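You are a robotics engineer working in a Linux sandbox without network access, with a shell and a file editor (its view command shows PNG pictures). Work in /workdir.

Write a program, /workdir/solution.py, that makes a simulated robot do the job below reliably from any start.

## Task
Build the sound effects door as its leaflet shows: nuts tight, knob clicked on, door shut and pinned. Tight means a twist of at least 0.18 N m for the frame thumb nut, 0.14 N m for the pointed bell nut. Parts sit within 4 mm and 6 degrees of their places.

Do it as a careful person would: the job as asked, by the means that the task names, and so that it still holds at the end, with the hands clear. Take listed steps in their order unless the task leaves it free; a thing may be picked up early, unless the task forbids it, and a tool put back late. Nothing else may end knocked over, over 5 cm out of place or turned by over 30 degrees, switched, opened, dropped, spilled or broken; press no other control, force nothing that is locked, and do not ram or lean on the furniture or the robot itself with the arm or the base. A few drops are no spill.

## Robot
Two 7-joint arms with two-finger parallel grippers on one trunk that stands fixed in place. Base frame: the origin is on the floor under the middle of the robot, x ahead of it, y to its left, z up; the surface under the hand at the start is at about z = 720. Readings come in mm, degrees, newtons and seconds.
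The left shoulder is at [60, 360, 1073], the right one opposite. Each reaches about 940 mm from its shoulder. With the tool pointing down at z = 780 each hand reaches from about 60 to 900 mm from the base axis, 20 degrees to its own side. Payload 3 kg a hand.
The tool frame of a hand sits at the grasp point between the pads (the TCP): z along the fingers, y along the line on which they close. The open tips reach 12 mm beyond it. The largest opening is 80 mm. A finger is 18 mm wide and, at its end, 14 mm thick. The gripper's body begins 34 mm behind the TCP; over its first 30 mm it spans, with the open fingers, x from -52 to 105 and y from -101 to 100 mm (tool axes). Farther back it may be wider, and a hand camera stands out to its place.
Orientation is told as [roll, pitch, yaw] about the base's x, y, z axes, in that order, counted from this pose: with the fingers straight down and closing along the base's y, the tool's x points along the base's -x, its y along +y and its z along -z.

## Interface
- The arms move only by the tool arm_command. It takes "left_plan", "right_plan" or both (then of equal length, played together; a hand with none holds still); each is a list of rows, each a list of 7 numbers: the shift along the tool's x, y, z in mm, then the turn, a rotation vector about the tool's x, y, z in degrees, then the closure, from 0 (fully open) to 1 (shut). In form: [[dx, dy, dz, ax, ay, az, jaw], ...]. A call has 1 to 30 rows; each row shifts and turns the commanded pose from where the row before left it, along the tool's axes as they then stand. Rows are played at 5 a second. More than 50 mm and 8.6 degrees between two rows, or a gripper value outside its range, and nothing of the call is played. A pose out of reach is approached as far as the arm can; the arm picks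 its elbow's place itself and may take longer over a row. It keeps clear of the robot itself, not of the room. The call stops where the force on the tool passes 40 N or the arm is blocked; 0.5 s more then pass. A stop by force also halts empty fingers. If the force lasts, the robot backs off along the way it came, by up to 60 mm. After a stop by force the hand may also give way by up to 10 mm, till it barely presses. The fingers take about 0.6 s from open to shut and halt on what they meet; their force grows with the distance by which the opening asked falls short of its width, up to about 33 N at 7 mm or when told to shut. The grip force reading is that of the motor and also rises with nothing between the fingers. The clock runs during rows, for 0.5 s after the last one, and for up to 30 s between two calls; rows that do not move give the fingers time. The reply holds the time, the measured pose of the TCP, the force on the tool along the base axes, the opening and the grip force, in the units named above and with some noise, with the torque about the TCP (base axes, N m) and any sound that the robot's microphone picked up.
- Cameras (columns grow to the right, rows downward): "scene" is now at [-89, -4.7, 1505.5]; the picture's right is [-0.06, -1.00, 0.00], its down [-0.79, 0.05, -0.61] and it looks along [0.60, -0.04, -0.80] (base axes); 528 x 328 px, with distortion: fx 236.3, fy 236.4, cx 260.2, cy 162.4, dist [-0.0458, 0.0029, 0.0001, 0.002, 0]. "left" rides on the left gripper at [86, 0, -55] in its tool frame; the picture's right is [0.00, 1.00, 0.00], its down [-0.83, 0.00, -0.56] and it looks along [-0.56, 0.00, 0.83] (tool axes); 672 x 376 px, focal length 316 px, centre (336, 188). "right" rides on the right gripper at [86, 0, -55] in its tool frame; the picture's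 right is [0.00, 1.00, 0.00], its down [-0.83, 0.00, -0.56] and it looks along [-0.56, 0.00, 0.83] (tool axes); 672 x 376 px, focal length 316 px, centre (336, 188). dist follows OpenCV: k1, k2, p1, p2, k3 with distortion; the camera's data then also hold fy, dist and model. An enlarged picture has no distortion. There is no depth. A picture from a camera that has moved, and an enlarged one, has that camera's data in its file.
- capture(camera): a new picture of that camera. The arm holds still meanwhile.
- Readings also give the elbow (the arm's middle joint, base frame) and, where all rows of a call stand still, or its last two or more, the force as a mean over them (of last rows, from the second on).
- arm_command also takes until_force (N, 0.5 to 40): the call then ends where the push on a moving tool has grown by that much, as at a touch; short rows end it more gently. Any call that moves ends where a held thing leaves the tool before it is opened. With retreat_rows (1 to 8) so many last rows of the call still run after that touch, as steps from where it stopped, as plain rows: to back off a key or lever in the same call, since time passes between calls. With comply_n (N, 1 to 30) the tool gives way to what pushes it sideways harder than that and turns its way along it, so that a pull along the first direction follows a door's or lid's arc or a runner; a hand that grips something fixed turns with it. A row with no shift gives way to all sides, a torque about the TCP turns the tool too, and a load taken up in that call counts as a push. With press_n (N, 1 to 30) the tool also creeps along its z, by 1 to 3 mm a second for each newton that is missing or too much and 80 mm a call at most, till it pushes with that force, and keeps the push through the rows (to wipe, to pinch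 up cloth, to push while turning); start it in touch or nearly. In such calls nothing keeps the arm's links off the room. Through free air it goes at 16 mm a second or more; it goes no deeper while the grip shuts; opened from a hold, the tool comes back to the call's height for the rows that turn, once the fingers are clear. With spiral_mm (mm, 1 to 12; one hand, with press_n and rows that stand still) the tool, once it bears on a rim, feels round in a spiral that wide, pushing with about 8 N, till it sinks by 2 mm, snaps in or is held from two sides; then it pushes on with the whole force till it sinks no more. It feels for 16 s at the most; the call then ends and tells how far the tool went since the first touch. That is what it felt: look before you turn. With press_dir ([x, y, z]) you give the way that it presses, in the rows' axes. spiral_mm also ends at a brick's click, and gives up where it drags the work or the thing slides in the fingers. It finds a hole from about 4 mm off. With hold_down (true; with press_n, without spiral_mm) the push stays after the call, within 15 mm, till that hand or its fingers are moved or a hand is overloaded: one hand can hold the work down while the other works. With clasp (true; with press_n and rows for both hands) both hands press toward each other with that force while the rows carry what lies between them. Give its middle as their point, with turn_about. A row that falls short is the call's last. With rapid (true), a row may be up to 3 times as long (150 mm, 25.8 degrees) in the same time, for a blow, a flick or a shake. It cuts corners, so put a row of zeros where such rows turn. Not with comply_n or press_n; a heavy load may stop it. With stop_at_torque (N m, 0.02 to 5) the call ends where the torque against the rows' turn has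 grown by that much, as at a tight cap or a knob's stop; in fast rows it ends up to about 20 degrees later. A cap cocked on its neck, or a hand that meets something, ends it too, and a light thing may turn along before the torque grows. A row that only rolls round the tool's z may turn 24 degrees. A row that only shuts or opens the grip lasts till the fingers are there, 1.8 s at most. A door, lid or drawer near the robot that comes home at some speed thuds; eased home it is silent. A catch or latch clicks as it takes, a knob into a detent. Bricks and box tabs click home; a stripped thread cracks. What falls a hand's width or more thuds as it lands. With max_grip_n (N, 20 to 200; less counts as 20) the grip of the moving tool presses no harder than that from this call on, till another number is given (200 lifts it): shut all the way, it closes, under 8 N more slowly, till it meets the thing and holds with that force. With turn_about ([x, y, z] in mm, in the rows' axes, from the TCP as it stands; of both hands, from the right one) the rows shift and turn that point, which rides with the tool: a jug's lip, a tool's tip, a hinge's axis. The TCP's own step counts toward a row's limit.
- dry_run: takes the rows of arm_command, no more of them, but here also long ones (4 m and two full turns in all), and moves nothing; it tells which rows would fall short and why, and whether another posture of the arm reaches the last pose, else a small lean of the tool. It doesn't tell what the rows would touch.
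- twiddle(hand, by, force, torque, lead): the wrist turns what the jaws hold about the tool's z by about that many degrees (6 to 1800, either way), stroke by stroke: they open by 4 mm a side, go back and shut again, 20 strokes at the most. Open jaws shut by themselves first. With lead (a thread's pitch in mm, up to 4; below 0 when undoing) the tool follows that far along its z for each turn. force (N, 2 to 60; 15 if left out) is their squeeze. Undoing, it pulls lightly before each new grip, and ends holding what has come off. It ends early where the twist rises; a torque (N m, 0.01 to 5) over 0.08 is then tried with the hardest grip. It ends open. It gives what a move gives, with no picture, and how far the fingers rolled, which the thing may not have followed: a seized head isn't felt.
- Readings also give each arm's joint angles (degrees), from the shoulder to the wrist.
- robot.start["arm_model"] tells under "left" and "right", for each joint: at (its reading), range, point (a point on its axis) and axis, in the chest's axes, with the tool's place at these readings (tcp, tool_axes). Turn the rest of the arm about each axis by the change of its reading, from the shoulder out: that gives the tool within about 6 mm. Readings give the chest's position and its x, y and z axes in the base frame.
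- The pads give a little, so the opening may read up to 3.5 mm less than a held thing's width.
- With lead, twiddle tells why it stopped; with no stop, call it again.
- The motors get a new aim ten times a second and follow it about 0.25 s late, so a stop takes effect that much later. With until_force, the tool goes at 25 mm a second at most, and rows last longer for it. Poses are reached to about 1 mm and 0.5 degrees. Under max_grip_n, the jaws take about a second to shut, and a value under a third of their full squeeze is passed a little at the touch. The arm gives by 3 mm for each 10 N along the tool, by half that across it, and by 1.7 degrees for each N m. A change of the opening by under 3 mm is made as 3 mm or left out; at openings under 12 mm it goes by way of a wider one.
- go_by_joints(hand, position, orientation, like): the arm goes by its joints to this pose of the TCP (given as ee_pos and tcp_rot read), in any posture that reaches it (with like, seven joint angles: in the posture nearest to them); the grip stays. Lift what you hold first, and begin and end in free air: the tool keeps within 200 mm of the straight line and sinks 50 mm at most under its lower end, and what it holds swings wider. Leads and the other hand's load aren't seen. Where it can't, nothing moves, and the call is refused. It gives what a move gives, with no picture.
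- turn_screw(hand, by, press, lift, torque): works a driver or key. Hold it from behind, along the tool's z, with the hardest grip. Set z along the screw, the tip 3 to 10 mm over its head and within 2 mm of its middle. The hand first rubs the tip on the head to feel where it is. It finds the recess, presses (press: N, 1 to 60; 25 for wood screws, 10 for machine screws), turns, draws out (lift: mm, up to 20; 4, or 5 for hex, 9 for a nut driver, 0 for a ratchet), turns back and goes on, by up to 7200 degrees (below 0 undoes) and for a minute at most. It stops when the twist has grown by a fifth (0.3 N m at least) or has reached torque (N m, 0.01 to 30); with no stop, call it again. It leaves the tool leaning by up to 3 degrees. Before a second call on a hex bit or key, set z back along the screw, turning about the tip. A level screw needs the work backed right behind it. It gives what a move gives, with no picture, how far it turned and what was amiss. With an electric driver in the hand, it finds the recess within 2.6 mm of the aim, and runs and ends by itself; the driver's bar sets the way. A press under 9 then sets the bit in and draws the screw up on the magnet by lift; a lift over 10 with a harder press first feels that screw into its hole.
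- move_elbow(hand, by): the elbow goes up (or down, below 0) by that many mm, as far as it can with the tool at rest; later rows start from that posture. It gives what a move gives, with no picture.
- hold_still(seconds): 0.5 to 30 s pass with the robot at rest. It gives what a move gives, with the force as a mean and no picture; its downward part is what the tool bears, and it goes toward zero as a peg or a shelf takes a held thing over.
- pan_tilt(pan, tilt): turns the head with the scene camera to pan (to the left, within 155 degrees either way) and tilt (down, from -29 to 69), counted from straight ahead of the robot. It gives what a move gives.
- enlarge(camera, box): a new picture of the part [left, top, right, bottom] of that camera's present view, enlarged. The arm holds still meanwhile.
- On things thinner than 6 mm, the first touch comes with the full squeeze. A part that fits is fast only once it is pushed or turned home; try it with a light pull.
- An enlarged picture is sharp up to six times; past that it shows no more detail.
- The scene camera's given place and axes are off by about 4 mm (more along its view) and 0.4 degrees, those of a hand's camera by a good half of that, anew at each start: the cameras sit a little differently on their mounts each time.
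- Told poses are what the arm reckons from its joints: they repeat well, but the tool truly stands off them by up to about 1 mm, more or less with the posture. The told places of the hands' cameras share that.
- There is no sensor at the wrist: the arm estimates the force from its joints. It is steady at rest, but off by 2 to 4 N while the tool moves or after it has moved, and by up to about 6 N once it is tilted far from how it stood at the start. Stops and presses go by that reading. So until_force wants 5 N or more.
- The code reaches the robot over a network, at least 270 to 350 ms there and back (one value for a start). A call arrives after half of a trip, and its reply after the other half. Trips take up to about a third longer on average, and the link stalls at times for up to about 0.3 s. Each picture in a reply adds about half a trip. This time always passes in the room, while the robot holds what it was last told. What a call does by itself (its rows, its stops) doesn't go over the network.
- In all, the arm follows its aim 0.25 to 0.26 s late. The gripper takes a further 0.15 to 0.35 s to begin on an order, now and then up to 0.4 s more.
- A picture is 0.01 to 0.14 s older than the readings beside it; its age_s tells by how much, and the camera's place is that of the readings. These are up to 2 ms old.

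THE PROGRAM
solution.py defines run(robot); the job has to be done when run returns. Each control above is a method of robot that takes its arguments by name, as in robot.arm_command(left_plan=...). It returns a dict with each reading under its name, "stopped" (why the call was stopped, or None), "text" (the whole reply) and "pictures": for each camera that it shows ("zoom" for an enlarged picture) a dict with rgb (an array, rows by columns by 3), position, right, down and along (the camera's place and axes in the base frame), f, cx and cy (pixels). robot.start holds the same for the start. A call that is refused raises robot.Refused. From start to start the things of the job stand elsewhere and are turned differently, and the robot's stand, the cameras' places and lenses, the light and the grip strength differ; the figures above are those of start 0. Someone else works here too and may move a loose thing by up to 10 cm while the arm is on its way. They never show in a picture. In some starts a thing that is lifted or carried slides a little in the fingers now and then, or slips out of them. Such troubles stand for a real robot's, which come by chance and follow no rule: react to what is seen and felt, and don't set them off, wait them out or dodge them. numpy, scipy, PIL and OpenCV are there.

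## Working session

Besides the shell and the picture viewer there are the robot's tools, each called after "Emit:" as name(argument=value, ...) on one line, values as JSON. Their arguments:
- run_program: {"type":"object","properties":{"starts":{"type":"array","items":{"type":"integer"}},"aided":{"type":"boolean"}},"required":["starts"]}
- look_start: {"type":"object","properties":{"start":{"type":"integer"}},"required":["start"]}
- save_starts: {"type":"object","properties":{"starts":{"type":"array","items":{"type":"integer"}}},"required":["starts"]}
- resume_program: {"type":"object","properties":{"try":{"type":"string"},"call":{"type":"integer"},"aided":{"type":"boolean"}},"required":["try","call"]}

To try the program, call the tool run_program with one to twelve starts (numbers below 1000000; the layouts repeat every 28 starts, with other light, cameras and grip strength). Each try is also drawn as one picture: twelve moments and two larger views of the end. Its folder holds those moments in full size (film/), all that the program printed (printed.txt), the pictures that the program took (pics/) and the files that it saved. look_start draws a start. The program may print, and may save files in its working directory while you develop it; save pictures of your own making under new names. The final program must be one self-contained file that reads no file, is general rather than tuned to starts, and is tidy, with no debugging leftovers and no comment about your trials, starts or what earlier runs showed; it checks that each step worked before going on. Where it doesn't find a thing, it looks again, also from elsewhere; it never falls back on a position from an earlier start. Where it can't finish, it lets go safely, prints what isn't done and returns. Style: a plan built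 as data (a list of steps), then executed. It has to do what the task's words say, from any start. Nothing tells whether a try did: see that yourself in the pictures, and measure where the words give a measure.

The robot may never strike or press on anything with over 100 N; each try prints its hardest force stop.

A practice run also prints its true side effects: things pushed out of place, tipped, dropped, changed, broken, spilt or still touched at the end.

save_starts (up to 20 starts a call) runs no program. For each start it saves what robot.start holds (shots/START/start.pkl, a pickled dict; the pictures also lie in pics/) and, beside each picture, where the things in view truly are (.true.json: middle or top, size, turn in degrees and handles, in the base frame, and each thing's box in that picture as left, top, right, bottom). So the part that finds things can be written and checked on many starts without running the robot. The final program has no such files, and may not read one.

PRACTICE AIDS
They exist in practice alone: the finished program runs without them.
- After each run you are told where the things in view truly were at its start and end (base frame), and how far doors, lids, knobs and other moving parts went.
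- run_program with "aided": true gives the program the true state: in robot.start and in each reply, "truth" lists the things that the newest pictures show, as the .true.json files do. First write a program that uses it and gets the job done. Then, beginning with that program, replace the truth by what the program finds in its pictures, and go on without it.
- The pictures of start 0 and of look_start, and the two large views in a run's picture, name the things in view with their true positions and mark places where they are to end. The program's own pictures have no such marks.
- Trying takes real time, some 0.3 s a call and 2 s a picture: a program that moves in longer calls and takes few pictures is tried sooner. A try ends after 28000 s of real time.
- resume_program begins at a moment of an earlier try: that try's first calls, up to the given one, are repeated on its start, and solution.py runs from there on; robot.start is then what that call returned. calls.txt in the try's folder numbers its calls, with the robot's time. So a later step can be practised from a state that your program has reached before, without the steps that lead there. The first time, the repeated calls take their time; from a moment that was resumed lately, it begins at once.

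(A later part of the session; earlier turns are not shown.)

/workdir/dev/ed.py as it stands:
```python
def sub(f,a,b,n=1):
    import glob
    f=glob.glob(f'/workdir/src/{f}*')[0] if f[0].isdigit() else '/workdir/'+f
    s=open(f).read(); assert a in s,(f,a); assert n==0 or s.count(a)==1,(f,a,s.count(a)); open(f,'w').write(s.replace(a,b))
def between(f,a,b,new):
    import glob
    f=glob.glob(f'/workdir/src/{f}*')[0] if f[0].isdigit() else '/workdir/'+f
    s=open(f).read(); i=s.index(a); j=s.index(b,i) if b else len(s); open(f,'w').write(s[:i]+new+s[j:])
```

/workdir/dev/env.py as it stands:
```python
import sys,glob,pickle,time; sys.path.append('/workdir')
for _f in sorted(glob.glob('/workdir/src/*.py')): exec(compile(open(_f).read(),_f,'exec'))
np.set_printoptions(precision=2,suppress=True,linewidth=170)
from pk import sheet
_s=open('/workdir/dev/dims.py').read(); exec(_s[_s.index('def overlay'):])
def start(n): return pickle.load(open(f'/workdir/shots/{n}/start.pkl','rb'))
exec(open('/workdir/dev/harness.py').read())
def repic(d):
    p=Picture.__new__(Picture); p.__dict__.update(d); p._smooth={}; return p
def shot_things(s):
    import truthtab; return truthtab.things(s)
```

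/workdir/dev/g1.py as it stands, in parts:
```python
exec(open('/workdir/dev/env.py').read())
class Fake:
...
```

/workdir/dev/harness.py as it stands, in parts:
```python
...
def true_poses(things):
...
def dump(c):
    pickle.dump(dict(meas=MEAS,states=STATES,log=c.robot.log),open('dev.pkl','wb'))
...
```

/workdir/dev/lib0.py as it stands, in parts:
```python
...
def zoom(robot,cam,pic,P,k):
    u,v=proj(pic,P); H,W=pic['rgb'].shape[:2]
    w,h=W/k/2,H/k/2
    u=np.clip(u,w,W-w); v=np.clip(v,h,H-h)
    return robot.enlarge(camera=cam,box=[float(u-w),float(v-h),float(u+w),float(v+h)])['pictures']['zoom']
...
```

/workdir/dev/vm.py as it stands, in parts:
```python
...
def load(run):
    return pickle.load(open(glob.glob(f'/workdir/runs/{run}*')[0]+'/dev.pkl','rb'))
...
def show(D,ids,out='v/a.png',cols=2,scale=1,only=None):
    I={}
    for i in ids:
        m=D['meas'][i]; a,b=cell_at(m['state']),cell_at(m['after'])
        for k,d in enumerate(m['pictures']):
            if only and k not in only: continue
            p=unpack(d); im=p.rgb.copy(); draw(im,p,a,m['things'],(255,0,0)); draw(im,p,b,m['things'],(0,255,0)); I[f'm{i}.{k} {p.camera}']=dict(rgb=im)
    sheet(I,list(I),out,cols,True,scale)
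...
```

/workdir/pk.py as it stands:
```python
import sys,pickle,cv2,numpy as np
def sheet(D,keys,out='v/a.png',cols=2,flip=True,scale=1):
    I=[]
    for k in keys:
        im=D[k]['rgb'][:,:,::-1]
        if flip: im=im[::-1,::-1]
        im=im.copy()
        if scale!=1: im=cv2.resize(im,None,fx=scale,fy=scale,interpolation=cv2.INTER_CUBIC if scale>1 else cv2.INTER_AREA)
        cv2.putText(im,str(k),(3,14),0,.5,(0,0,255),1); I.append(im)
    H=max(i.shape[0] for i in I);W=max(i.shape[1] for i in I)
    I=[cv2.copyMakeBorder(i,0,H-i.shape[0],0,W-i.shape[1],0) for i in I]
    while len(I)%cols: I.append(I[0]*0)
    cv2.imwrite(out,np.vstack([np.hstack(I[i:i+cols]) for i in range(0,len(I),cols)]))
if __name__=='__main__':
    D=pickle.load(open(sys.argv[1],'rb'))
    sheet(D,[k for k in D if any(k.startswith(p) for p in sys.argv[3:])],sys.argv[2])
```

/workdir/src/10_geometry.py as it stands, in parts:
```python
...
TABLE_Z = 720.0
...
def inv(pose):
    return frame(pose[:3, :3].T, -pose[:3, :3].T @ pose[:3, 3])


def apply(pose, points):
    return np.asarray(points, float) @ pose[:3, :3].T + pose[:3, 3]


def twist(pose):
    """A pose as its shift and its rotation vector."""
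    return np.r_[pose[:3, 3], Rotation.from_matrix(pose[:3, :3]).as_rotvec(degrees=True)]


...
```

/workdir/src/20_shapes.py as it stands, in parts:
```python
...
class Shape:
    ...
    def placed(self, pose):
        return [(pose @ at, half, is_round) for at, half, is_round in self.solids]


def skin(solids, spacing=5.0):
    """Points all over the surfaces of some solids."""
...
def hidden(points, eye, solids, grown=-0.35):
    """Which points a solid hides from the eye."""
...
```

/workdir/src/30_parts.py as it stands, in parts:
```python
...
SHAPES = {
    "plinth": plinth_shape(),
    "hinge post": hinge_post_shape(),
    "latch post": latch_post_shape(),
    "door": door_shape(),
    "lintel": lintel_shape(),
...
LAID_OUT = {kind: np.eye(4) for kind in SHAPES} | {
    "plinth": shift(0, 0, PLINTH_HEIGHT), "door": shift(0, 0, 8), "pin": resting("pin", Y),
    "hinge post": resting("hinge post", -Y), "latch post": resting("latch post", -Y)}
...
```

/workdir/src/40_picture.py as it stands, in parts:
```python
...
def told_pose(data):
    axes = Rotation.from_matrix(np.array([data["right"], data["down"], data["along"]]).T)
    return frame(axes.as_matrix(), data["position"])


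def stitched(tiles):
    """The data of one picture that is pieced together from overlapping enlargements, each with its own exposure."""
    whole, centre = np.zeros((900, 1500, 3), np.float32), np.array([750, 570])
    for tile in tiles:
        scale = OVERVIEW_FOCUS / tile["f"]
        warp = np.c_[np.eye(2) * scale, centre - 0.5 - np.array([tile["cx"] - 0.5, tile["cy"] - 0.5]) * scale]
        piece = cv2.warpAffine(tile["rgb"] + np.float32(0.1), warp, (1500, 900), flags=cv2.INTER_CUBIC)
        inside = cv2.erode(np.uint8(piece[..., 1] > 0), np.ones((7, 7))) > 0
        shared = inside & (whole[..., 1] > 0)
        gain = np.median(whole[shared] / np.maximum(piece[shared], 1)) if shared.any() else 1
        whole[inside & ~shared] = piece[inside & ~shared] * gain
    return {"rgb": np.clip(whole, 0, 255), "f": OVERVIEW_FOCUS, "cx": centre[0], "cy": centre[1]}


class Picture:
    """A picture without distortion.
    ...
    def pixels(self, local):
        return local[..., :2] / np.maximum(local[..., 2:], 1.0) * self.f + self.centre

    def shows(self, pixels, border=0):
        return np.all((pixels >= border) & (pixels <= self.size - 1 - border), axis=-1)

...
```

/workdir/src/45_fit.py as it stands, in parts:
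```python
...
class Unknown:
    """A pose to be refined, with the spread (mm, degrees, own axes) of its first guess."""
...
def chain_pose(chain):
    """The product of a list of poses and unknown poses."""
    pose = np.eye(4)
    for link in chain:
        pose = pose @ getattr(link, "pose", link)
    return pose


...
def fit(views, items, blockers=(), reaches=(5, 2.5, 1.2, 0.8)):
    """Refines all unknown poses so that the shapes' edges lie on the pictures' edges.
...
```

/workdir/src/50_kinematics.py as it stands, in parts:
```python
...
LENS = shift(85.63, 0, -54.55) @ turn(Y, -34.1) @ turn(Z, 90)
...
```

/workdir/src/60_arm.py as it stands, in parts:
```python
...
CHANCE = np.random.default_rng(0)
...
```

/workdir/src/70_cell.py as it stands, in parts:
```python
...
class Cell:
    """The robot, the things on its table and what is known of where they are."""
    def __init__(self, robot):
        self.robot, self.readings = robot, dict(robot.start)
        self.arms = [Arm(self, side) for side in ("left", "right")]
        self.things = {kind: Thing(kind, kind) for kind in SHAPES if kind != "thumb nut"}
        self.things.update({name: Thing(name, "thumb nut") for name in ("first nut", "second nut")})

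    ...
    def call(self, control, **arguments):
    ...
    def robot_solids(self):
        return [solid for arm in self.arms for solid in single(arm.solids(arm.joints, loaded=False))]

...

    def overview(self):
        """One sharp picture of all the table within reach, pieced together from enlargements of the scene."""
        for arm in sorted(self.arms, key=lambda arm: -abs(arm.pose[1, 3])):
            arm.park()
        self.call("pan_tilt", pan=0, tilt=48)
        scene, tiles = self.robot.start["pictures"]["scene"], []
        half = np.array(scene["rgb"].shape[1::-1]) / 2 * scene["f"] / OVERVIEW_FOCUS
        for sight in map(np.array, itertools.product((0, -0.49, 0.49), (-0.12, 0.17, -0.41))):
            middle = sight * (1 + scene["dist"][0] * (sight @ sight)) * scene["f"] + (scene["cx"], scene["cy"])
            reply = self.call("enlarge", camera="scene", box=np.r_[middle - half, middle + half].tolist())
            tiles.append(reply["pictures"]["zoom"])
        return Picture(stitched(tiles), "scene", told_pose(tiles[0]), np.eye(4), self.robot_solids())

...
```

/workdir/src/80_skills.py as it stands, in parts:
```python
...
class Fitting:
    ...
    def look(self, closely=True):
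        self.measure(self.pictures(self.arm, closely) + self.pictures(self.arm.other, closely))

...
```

View /workdir/v/a.png

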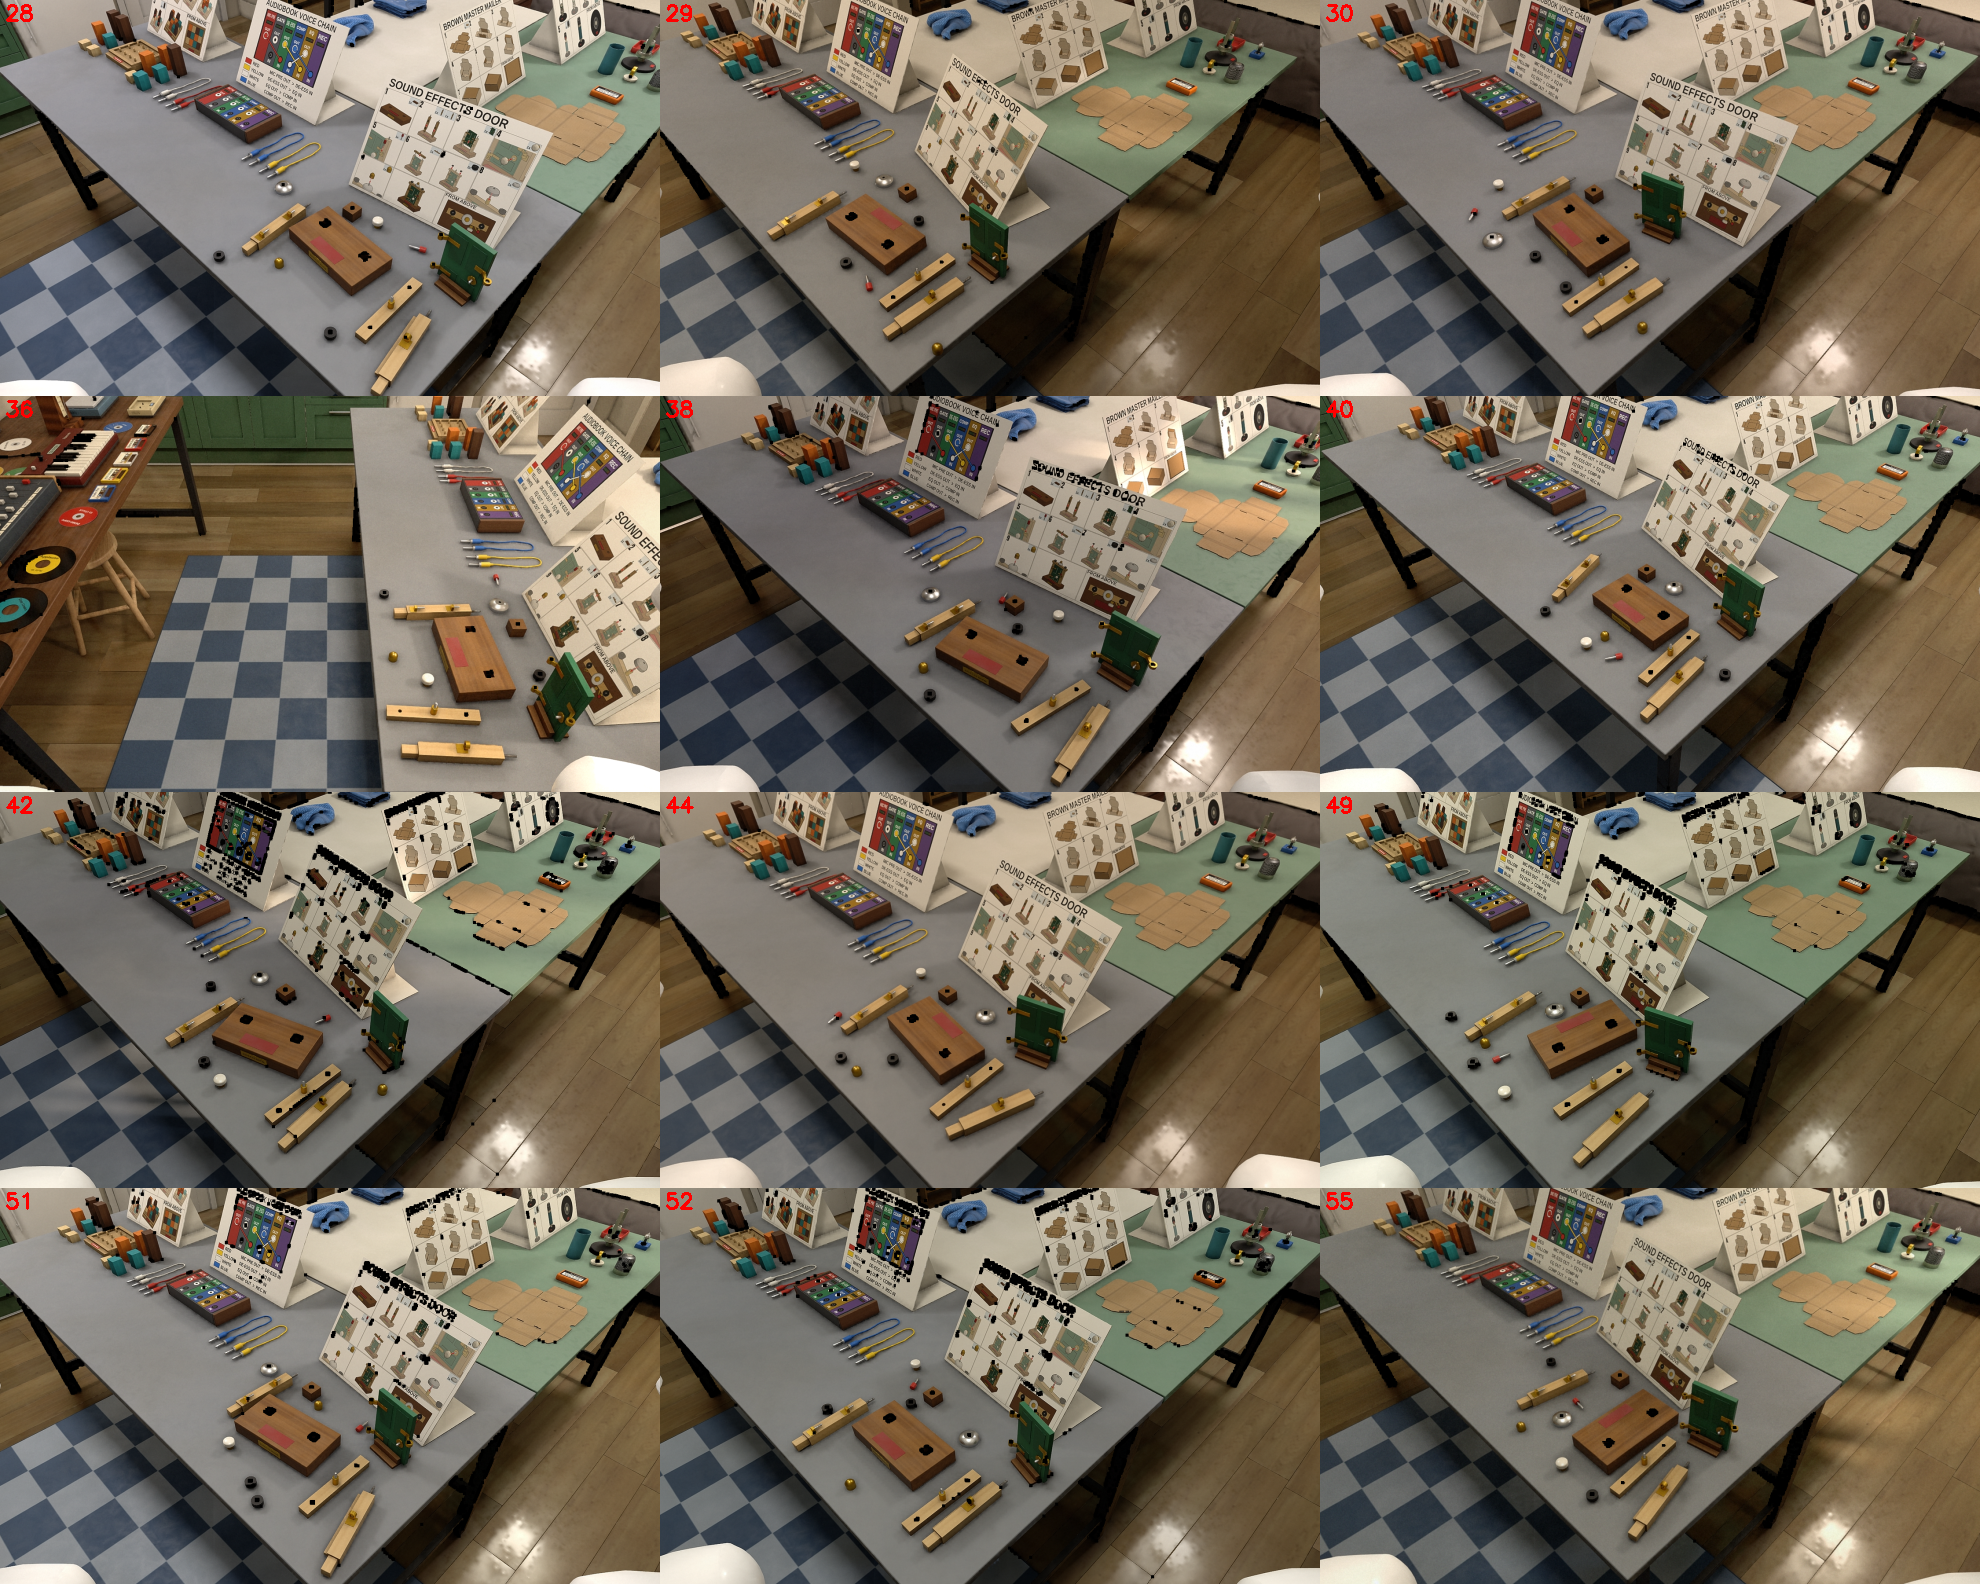

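```bash
cd /workdir && python3 - <<'EOF'
exec(open('/workdir/dev/ed.py').read())
sub('40','''        piece = cv2.warpAffine(tile["rgb"] + np.float32(0.1), warp, (1500, 900), flags=cv2.INTER_CUBIC)
        inside = cv2.erode(np.uint8(piece[..., 1] > 0), np.ones((7, 7))) > 0
        shared = inside & (whole[..., 1] > 0)
''','''        piece = cv2.warpAffine(tile["rgb"], warp, (1500, 900), flags=cv2.INTER_CUBIC) + np.float32(0.1)
        inside = cv2.warpAffine(np.ones(tile["rgb"].shape[:2], np.uint8), warp, (1500, 900))
        inside = cv2.erode(inside, np.ones((7, 7))) > 0
        shared = inside & (whole[..., 1] > 0)
''')
sub('70','self.call("pan_tilt", pan=0, tilt=48)','self.call("pan_tilt", pan=pan, tilt=48)')
sub('70','def overview(self):','def overview(self, pan):')
EOF
cat > dev/ov.py <<'EOF'
exec(open('/workdir/dev/env.py').read())
import json
def load_over(d):
    D=pickle.load(open(d+'/over.pkl','rb')); p=repic(D['pic']); tiles=[]
    for f in sorted(glob.glob(d+'/pics/*zoom.json'))[:9]:
        t=json.load(open(f)); t['rgb']=cv2.imread(f[:-4]+'png')[:,:,::-1].copy(); tiles.append(t)
    p=Picture(stitched(tiles),'scene',p.stance,p.lens,p.blockers)
    s=int(d.split('start')[1]); T=true_poses(shot_things(s%28)); T.update(true_poses(D['truth']))
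    return p,T,D['start']
OVERS=sorted(glob.glob('/workdir/runs/024_start*'))
def kind_of(n): return 'thumb nut' if n in('first nut','second nut') else n
EOF
cat > dev/c1.py <<'EOF'
exec(open('/workdir/dev/ov.py').read())
import collections
S=collections.defaultdict(list); out={}
def feat(rgb):
    l=np.log(rgb+6.0); return np.stack([l.mean(-1),l[...,0]-l[...,1],l[...,2]-l[...,1]],-1)
def sample(p,T,eye,tag):
    F=feat(cv2.GaussianBlur(p.rgb.astype(np.float32),(0,0),1.0))
    solids={n:SHAPES[kind_of(n)].placed(P) for n,P in T.items()}; alls=[s for v in solids.values() for s in v]+p.blockers
    def at(pts,sol):
        loc=apply(inv(eye),pts); px=p.pixels(loc); ok=p.shows(px)&(loc[:,2]>20)&~hidden(pts,eye[:3,3],sol,2.0); px=px[ok].round().astype(int); return F[px[:,1],px[:,0]]
    from scipy.spatial import Delaunay
    D=Delaunay(np.array([P[:2,3] for n,P in T.items() if n!='leaflet'])); g=np.array([(x,y,720) for x in range(300,1000,6) for y in range(-600,600,6)],float); g=g[D.find_simplex(g[:,:2])>=0]
    tb=at(g,alls)
    if len(tb)<200: return
    t=np.median(tb,0); S[tag,'table'].append(tb[::10]-t); S[tag,'abs'].append(t[None])
    for n,P in T.items():
        sh=SHAPES[kind_of(n)]; sol=[(a,np.maximum(h-2,.3),r) for a,h,r in sh.solids if h.min()>2.9 or n=='leaflet' or n in('dome',) or n.endswith('nut')]
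        if n=='leaflet': sol=sol[:1]
        pts=apply(P,skin(sol,8 if n in('leaflet','plinth') else 2.5))
        v=at(pts,[s for m,v in solids.items() if m!=n for s in v]+p.blockers)
        if len(v)>20: S[tag,kind_of(n)].append(v[CHANCE.choice(len(v),150)]-t)
for d in OVERS:
    p,T,st=load_over(d); err=Unknown(np.eye(4),(5,5,6,.5,.5,.5))
    items=[(SHAPES[kind_of(n)],[Unknown(P@inv(LAID_OUT[kind_of(n)]),(1,1,.1,.01,.01,1)),LAID_OUT[kind_of(n)]]) for n,P in T.items()]
    sh=fit([(p,[p.stance,err],p.blockers,[])],items,reaches=(14,8,5,2.5,1.5))
    T={n:chain_pose(c) for n,(s,c) in zip(T,items)}; out[d]=(T,err.pose)
    print(d[-2:],twist(err.pose).round(1),' '.join(f'{n[:5]} {s:.2f}' for n,s in zip(T,sh)))
    sample(p,T,p.stance@err.pose,'scene')
for s in range(28):
    st=start(s); c=Cell(type('F',(),dict(start=st))); T=true_poses(shot_things(s))
    for a in c.arms:
        p=Picture(st['pictures'][a.side],a.side,a.pose,LENS,c.robot_solids()); err=Unknown(np.eye(4),(3,3,3,.3,.3,.3))
        items=[(SHAPES[kind_of(n)],[P]) for n,P in T.items()]
        fit([(p,[p.eye,err],p.blockers,[])],items,reaches=(6,3,1.5)); sample(p,T,p.eye@err.pose,'hand')
pickle.dump(out,open('v/over_fit.pkl','wb')); pickle.dump(dict(S),open('v/colours.pkl','wb'))
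for k,v in sorted(S.items(),key=lambda kv:kv[0][::-1]):
    v=np.vstack(v); q=np.percentile(v,[5,25,50,75,95],axis=0).T; print(f'{k[1]:10} {k[0]:5}',*q)
EOF
python3 dev/c1.py
```

```text
28 [ 1.3 -5.7  6.3 -0.3  0.  -0. ] plint 0.99 hinge 0.96 latch 0.94 door 0.93 linte 0.98 dome 0.96 pin 0.83 knob 0.98 first 1.00 secon 0.99 bell  1.00 door  0.97 leafl 0.69 pin b 1.00
29 [-0.5  2.8  1.1  0.1  0.  -0.3] plint 1.00 hinge 0.97 latch 0.96 door 0.91 linte 0.98 dome 0.91 pin 0.92 knob 1.00 first 1.00 secon 0.92 bell  1.00 door  0.96 leafl 0.46
30 [ -5.7 -10.   -0.2  -0.3   0.3  -0.3] plint 1.00 hinge 0.99 latch 0.87 door 0.88 linte 0.97 dome 0.93 pin 0.96 knob 0.95 first 0.99 secon 0.97 bell  1.00 door  0.97 leafl 0.79 pin b 0.99
36 [ 5.   2.4 -0.6  0.5  0.1  0.4] plint 0.65 hinge 0.92 latch 0.82 door 0.59 linte 0.93 dome 0.35 pin 0.69 knob 0.94 first 0.96 secon 0.32 bell  1.00 door  0.45 leafl 0.78
38 [-7.8 -2.6 -0.3 -0.4  0.2 -0.4] plint 1.00 hinge 0.95 latch 0.94 door 0.90 linte 0.98 dome 0.85 pin 0.74 knob 0.98 first 0.99 secon 1.00 bell  1.00 door  0.72 pin b 0.99 leafl 0.63
40 [-3.  -0.3 -5.5  0.  -0.   0. ] plint 1.00 hinge 0.97 latch 0.96 door 0.93 linte 0.99 dome 0.89 pin 0.81 knob 0.93 first 0.98 secon 0.97 bell  1.00 door  0.96
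42 [-4.4 -3.3 -2.9 -0.2  0.2 -0.1] plint 1.00 hinge 0.98 latch 0.95 door 0.92 linte 0.98 dome 0.92 pin 0.87 knob 0.96 first 0.97 secon 1.00 bell  1.00 door  0.99 leafl 0.75
44 [-3.6 -1.7  4.9  0.1 -0.1  0.2] plint 1.00 hinge 0.98 latch 0.91 door 0.88 linte 0.98 dome 0.90 pin 0.84 knob 1.00 first 0.99 secon 1.00 bell  1.00 leafl 0.62 door  0.96 pin b 0.98
49 [-3.2 -1.  -3.1  0.4  0.1  0.4] plint 0.93 hinge 0.98 latch 0.96 door 0.94 linte 0.98 dome 0.96 pin 0.85 knob 0.94 first 0.99 secon 1.00 bell  0.92 door  0.56 pin b 0.98
51 [ 1.5 -3.1 -0.4  0.   0.   0.2] plint 1.00 hinge 0.97 latch 0.96 door 0.93 linte 0.99 dome 0.91 pin 0.89 knob 0.98 first 0.97 secon 0.99 bell  0.89 leafl 0.71 door  0.99
52 [ 1.  -6.8 -4.5 -0.7 -0.2 -0. ] plint 0.99 hinge 0.98 latch 0.94 door 0.59 linte 0.99 dome 0.59 knob 1.00 first 0.98 secon 0.96 bell  1.00 door  0.65 leafl 0.78 pin b 0.99 pin 0.92
55 [-3.6  1.9  0.8 -0.1  0.1 -0.2] plint 1.00 hinge 0.97 latch 0.94 door 0.89 linte 0.98 dome 0.93 pin 0.85 knob 0.96 first 0.98 secon 0.99 bell  1.00 door  0.96 pin b 1.00 leafl 0.72
abs        hand  [4.64 4.73 4.82 4.92 5.01] [-0.01  0.01  0.04  0.06  0.09] [-0.1  -0.08 -0.06 -0.04  0.  ]
abs        scene [4.65 4.71 4.75 4.81 4.92] [0.   0.01 0.03 0.05 0.06] [-0.08 -0.08 -0.05 -0.04 -0.01]
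bell nut   hand  [-1.26 -1.06 -0.79 -0.27  0.2 ] [0.12 0.2  0.26 0.3  0.35] [-1.81 -1.54 -1.2  -0.81 -0.53]
bell nut   scene [-1.22 -1.07 -0.9  -0.3   0.25] [0.12 0.22 0.27 0.3  0.35] [-1.85 -1.63 -1.37 -1.03 -0.64]
dome       hand  [-0.42 -0.1   0.11  0.37  0.65] [-0.03  0.01  0.03  0.04  0.07] [-0.12 -0.07 -0.05 -0.02  0.03]
dome       scene [-0.46 -0.13  0.02  0.36  0.71] [-0.01  0.02  0.04  0.05  0.07] [-0.12 -0.08 -0.06 -0.03  0.02]
door       hand  [-1.82 -1.39 -1.14 -0.71 -0.2 ] [-0.71 -0.52 -0.35 -0.01  0.34] [-1.31 -0.61 -0.5  -0.36 -0.23]
door       scene [-1.68 -1.47 -1.31 -1.17 -0.42] [-0.74 -0.65 -0.58 -0.45  0.34] [-1.24 -0.6  -0.52 -0.46 -0.31]
door rest  hand  [-2.04 -1.63 -1.24 -0.87 -0.57] [0.27 0.36 0.43 0.54 0.67] [-0.76 -0.63 -0.53 -0.42 -0.28]
door rest  scene [-1.85 -1.53 -1.07 -0.84 -0.57] [0.24 0.37 0.43 0.58 0.68] [-0.75 -0.64 -0.58 -0.53 -0.36]
hinge post hand  [-0.96 -0.56 -0.18  0.23  0.38] [0.13 0.17 0.2  0.24 0.33] [-1.2  -0.55 -0.41 -0.33 -0.25]
hinge post scene [-0.97 -0.59 -0.37  0.2   0.32] [0.16 0.19 0.23 0.26 0.37] [-1.48 -0.6  -0.51 -0.36 -0.29]
knob       hand  [-0.54  0.11  0.46  0.59  0.69] [-0.05  0.01  0.03  0.04  0.12] [-0.2  -0.09 -0.07 -0.05  0.01]
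knob       scene [-0.63  0.02  0.47  0.61  0.69] [-0.01  0.03  0.04  0.05  0.16] [-0.29 -0.1  -0.08 -0.07 -0.02]
latch post hand  [-0.79 -0.11  0.13  0.25  0.36] [0.15 0.16 0.17 0.2  0.29] [-0.81 -0.39 -0.33 -0.29 -0.26]
latch post scene [-1.01 -0.48  0.17  0.27  0.35] [0.16 0.17 0.18 0.22 0.31] [-1.47 -0.48 -0.35 -0.33 -0.31]
leaflet    hand  [-1.01 -0.14  0.28  0.41  0.5 ] [-0.03  0.03  0.04  0.07  0.41] [-0.51 -0.17 -0.07 -0.07 -0.06]
leaflet    scene [-0.93  0.02  0.38  0.45  0.51] [-0.01  0.03  0.04  0.05  0.38] [-0.49 -0.12 -0.07 -0.07 -0.05]
lintel     hand  [-1.04 -0.15  0.2   0.28  0.38] [0.13 0.16 0.17 0.19 0.33] [-0.99 -0.38 -0.33 -0.3  -0.26]
lintel     scene [-1.13 -0.68  0.16  0.23  0.3 ] [0.16 0.17 0.18 0.24 0.37] [-1.28 -0.48 -0.36 -0.34 -0.3 ]
pin        hand  [-1.04 -0.65 -0.41 -0.21 -0.01] [0.45 0.73 0.88 1.01 1.22] [-0.22 -0.16 -0.12 -0.08 -0.04]
pin        scene [-1.2  -0.81 -0.49 -0.32 -0.05] [0.31 0.87 1.02 1.16 1.39] [-0.23 -0.2  -0.16 -0.11 -0.02]
pin block  hand  [-1.64 -1.39 -0.76 -0.3  -0.17] [0.21 0.29 0.34 0.47 0.56] [-0.65 -0.53 -0.43 -0.34 -0.21]
pin block  scene [-1.75 -1.49 -1.31 -0.44 -0.37] [0.33 0.36 0.4  0.5  0.55] [-0.67 -0.58 -0.54 -0.47 -0.35]
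plinth     hand  [-1.5  -0.3  -0.13 -0.02  0.12] [0.19 0.24 0.28 0.34 0.63] [-0.59 -0.4  -0.31 -0.24 -0.12]
plinth     scene [-1.54 -0.45 -0.28 -0.22 -0.15] [0.27 0.31 0.33 0.37 0.66] [-0.6  -0.5  -0.44 -0.39 -0.11]
table      hand  [-0.35 -0.11 -0.    0.07  0.16] [-0.01 -0.    0.    0.    0.02] [-0.02 -0.01 -0.    0.    0.01]
table      scene [-0.35 -0.1  -0.    0.07  0.15] [-0.01 -0.   -0.    0.    0.02] [-0.02 -0.01 -0.    0.    0.01]
thumb nut  hand  [-2.15 -1.27 -0.8  -0.56 -0.29] [0.01 0.03 0.04 0.06 0.11] [-0.12 -0.07 -0.05 -0.04 -0.02]
thumb nut  scene [-2.17 -1.52 -0.91 -0.7  -0.35] [0.01 0.03 0.04 0.06 0.09] [-0.11 -0.07 -0.05 -0.03 -0.  ]
```

```bash
cd /workdir && cat > src/47_find.py <<'EOF'


# ---------------------------------------------------------------- finding things by colour and outline

ANY = (-999, 999)
TEAK, BEECH = (ANY, (0, 57), (0.2, 9)), (ANY, (56, 86), (0.22, 9))
PAINTS = {  # lightness, hue and saturation, all counted from the table's own colour
    "table": ((-0.7, 0.3), ANY, (-1, 0.045)),
    "leaflet": ((0.1, 9), ANY, (0.03, 0.2)),
    "plinth": TEAK, "door rest": TEAK, "pin block": TEAK,
    "hinge post": BEECH, "latch post": BEECH, "lintel": BEECH,
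    "door": (ANY, (100, 175), (0.18, 9)),
    "bell nut": (ANY, (68, 90), (0.5, 9)),
    "pin": (ANY, (-15, 25), (0.4, 9)),
    "thumb nut": ((-9, -0.45), ANY, (-1, 0.2)),
    "knob": ((0.2, 9), ANY, (-1, 0.2)),
    "dome": ((-0.8, 9), ANY, (0.035, 0.2)),
}
GROUND = np.stack(np.meshgrid(np.arange(150, 1400, 4.0), np.arange(-1000, 1000, 4.0), [TABLE_Z]), axis=-1)[:, :, 0]


class Colours:
    """Which pixels of a picture have which paint. The given points lie mostly on the bare table."""

    def __init__(self, picture, ground):
        self.picture = picture
        logs = np.log(cv2.GaussianBlur(picture.rgb.astype(np.float32), (0, 0), 1.2) + 6)
        tints = np.dstack([logs.mean(axis=2), logs[..., 0] - logs[..., 1], logs[..., 1] - logs[..., 2]])
        samples = self.at(tints, ground, np.nan)
        samples = np.vstack([samples[np.isfinite(samples[:, 0])], [[4.8, 0.03, 0.05]] * 20])
        for within in (9, 0.1, 0.04):
            usual = np.median(samples, axis=0)
            samples = samples[np.linalg.norm(samples - usual, axis=1) <= 9] if within == 9 else \
                samples[np.argsort(np.hypot(*(samples - usual).T[1:]))[:len(samples) * 2 // 3]]
        tints -= np.median(samples, axis=0)
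        self.measures = (tints[..., 0], np.degrees(np.arctan2(tints[..., 2], tints[..., 1])),
                         np.hypot(tints[..., 1], tints[..., 2]))

    def at(self, image, points, beyond):
        """The image's values where the points show."""
        local = apply(inv(self.picture.eye), points)
        pixels = np.rint(self.picture.pixels(local)).astype(int)
        shown = self.picture.shows(pixels) & (local[..., 2] > 20)
        values = np.full(shown.shape + image.shape[2:], beyond, np.float32)
        values[shown] = image[pixels[shown][:, 1], pixels[shown][:, 0]]
        return values

    def painted(self, kind):
        """For each pixel, from 0 to 1, how well it matches the paint of this kind of thing."""
        margins = [np.minimum(measure - low, high - measure) / softness
                   for measure, (low, high), softness in zip(self.measures, PAINTS[kind], (0.2, 6, 0.03))]
        return np.clip(np.min(margins, axis=0) + 0.5, 0, 1)
EOF
cat > dev/c2.py <<'EOF'
exec(open('/workdir/dev/ov.py').read())
I=[]
for d in OVERS:
    p,T,st=load_over(d); e=told_pose(st['pictures']['scene']); look=e[:3,3]+e[:3,2]*(720-e[2,3])/e[2,2]
    C=Colours(p,GROUND[np.linalg.norm(GROUND-look,axis=2)<220]); print(d[-2:],look.round(),T['plinth'][:2,3])
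    im=np.zeros(p.rgb.shape,np.float32)
    for k,col in dict(table=(110,110,110),plinth=(30,60,140),lintel=(120,200,230),door=(0,160,0),pin=(0,0,255),knob=(255,255,255),dome=(255,160,0)).items():
        m=C.painted(k)[...,None]; im=np.maximum(im,m*col) if k!='dome' else np.maximum(im,m*col*.7)
    m=C.painted('thumb nut')[...,None]; im=im*(1-m)+m*(200,0,200); m=C.painted('bell nut')[...,None]; im=im*(1-m)+m*(0,255,255)
    I.append(cv2.resize(im,None,fx=.44,fy=.44,interpolation=cv2.INTER_AREA))
cv2.imwrite('v/a.png',np.vstack([np.hstack(I[i:i+3]) for i in range(0,12,3)]))
EOF
python3 dev/c2.py
```

```text
28 [490. -66. 720.] [622. -24.]
29 [526. 224. 720.] [669. 280.]
30 [613.  79. 720.] [676. 171.]
36 [ 563. -320.  720.] [ 591. -337.]
38 [ 492. -130.  720.] [574.   0.]
40 [644. -40. 720.] [738.  28.]
42 [531.   5. 720.] [622. 147.]
44 [547.  88. 720.] [631. 137.]
49 [513. 186. 720.] [639. 163.]
51 [474.  69. 720.] [634. 101.]
52 [548. 100. 720.] [591. 208.]
55 [584.  99. 720.] [635.  56.][ WARN:0@8.846] global loadsave.cpp:1063 imwrite_ Unsupported depth image for selected encoder is fallbacked to CV_8U.
```

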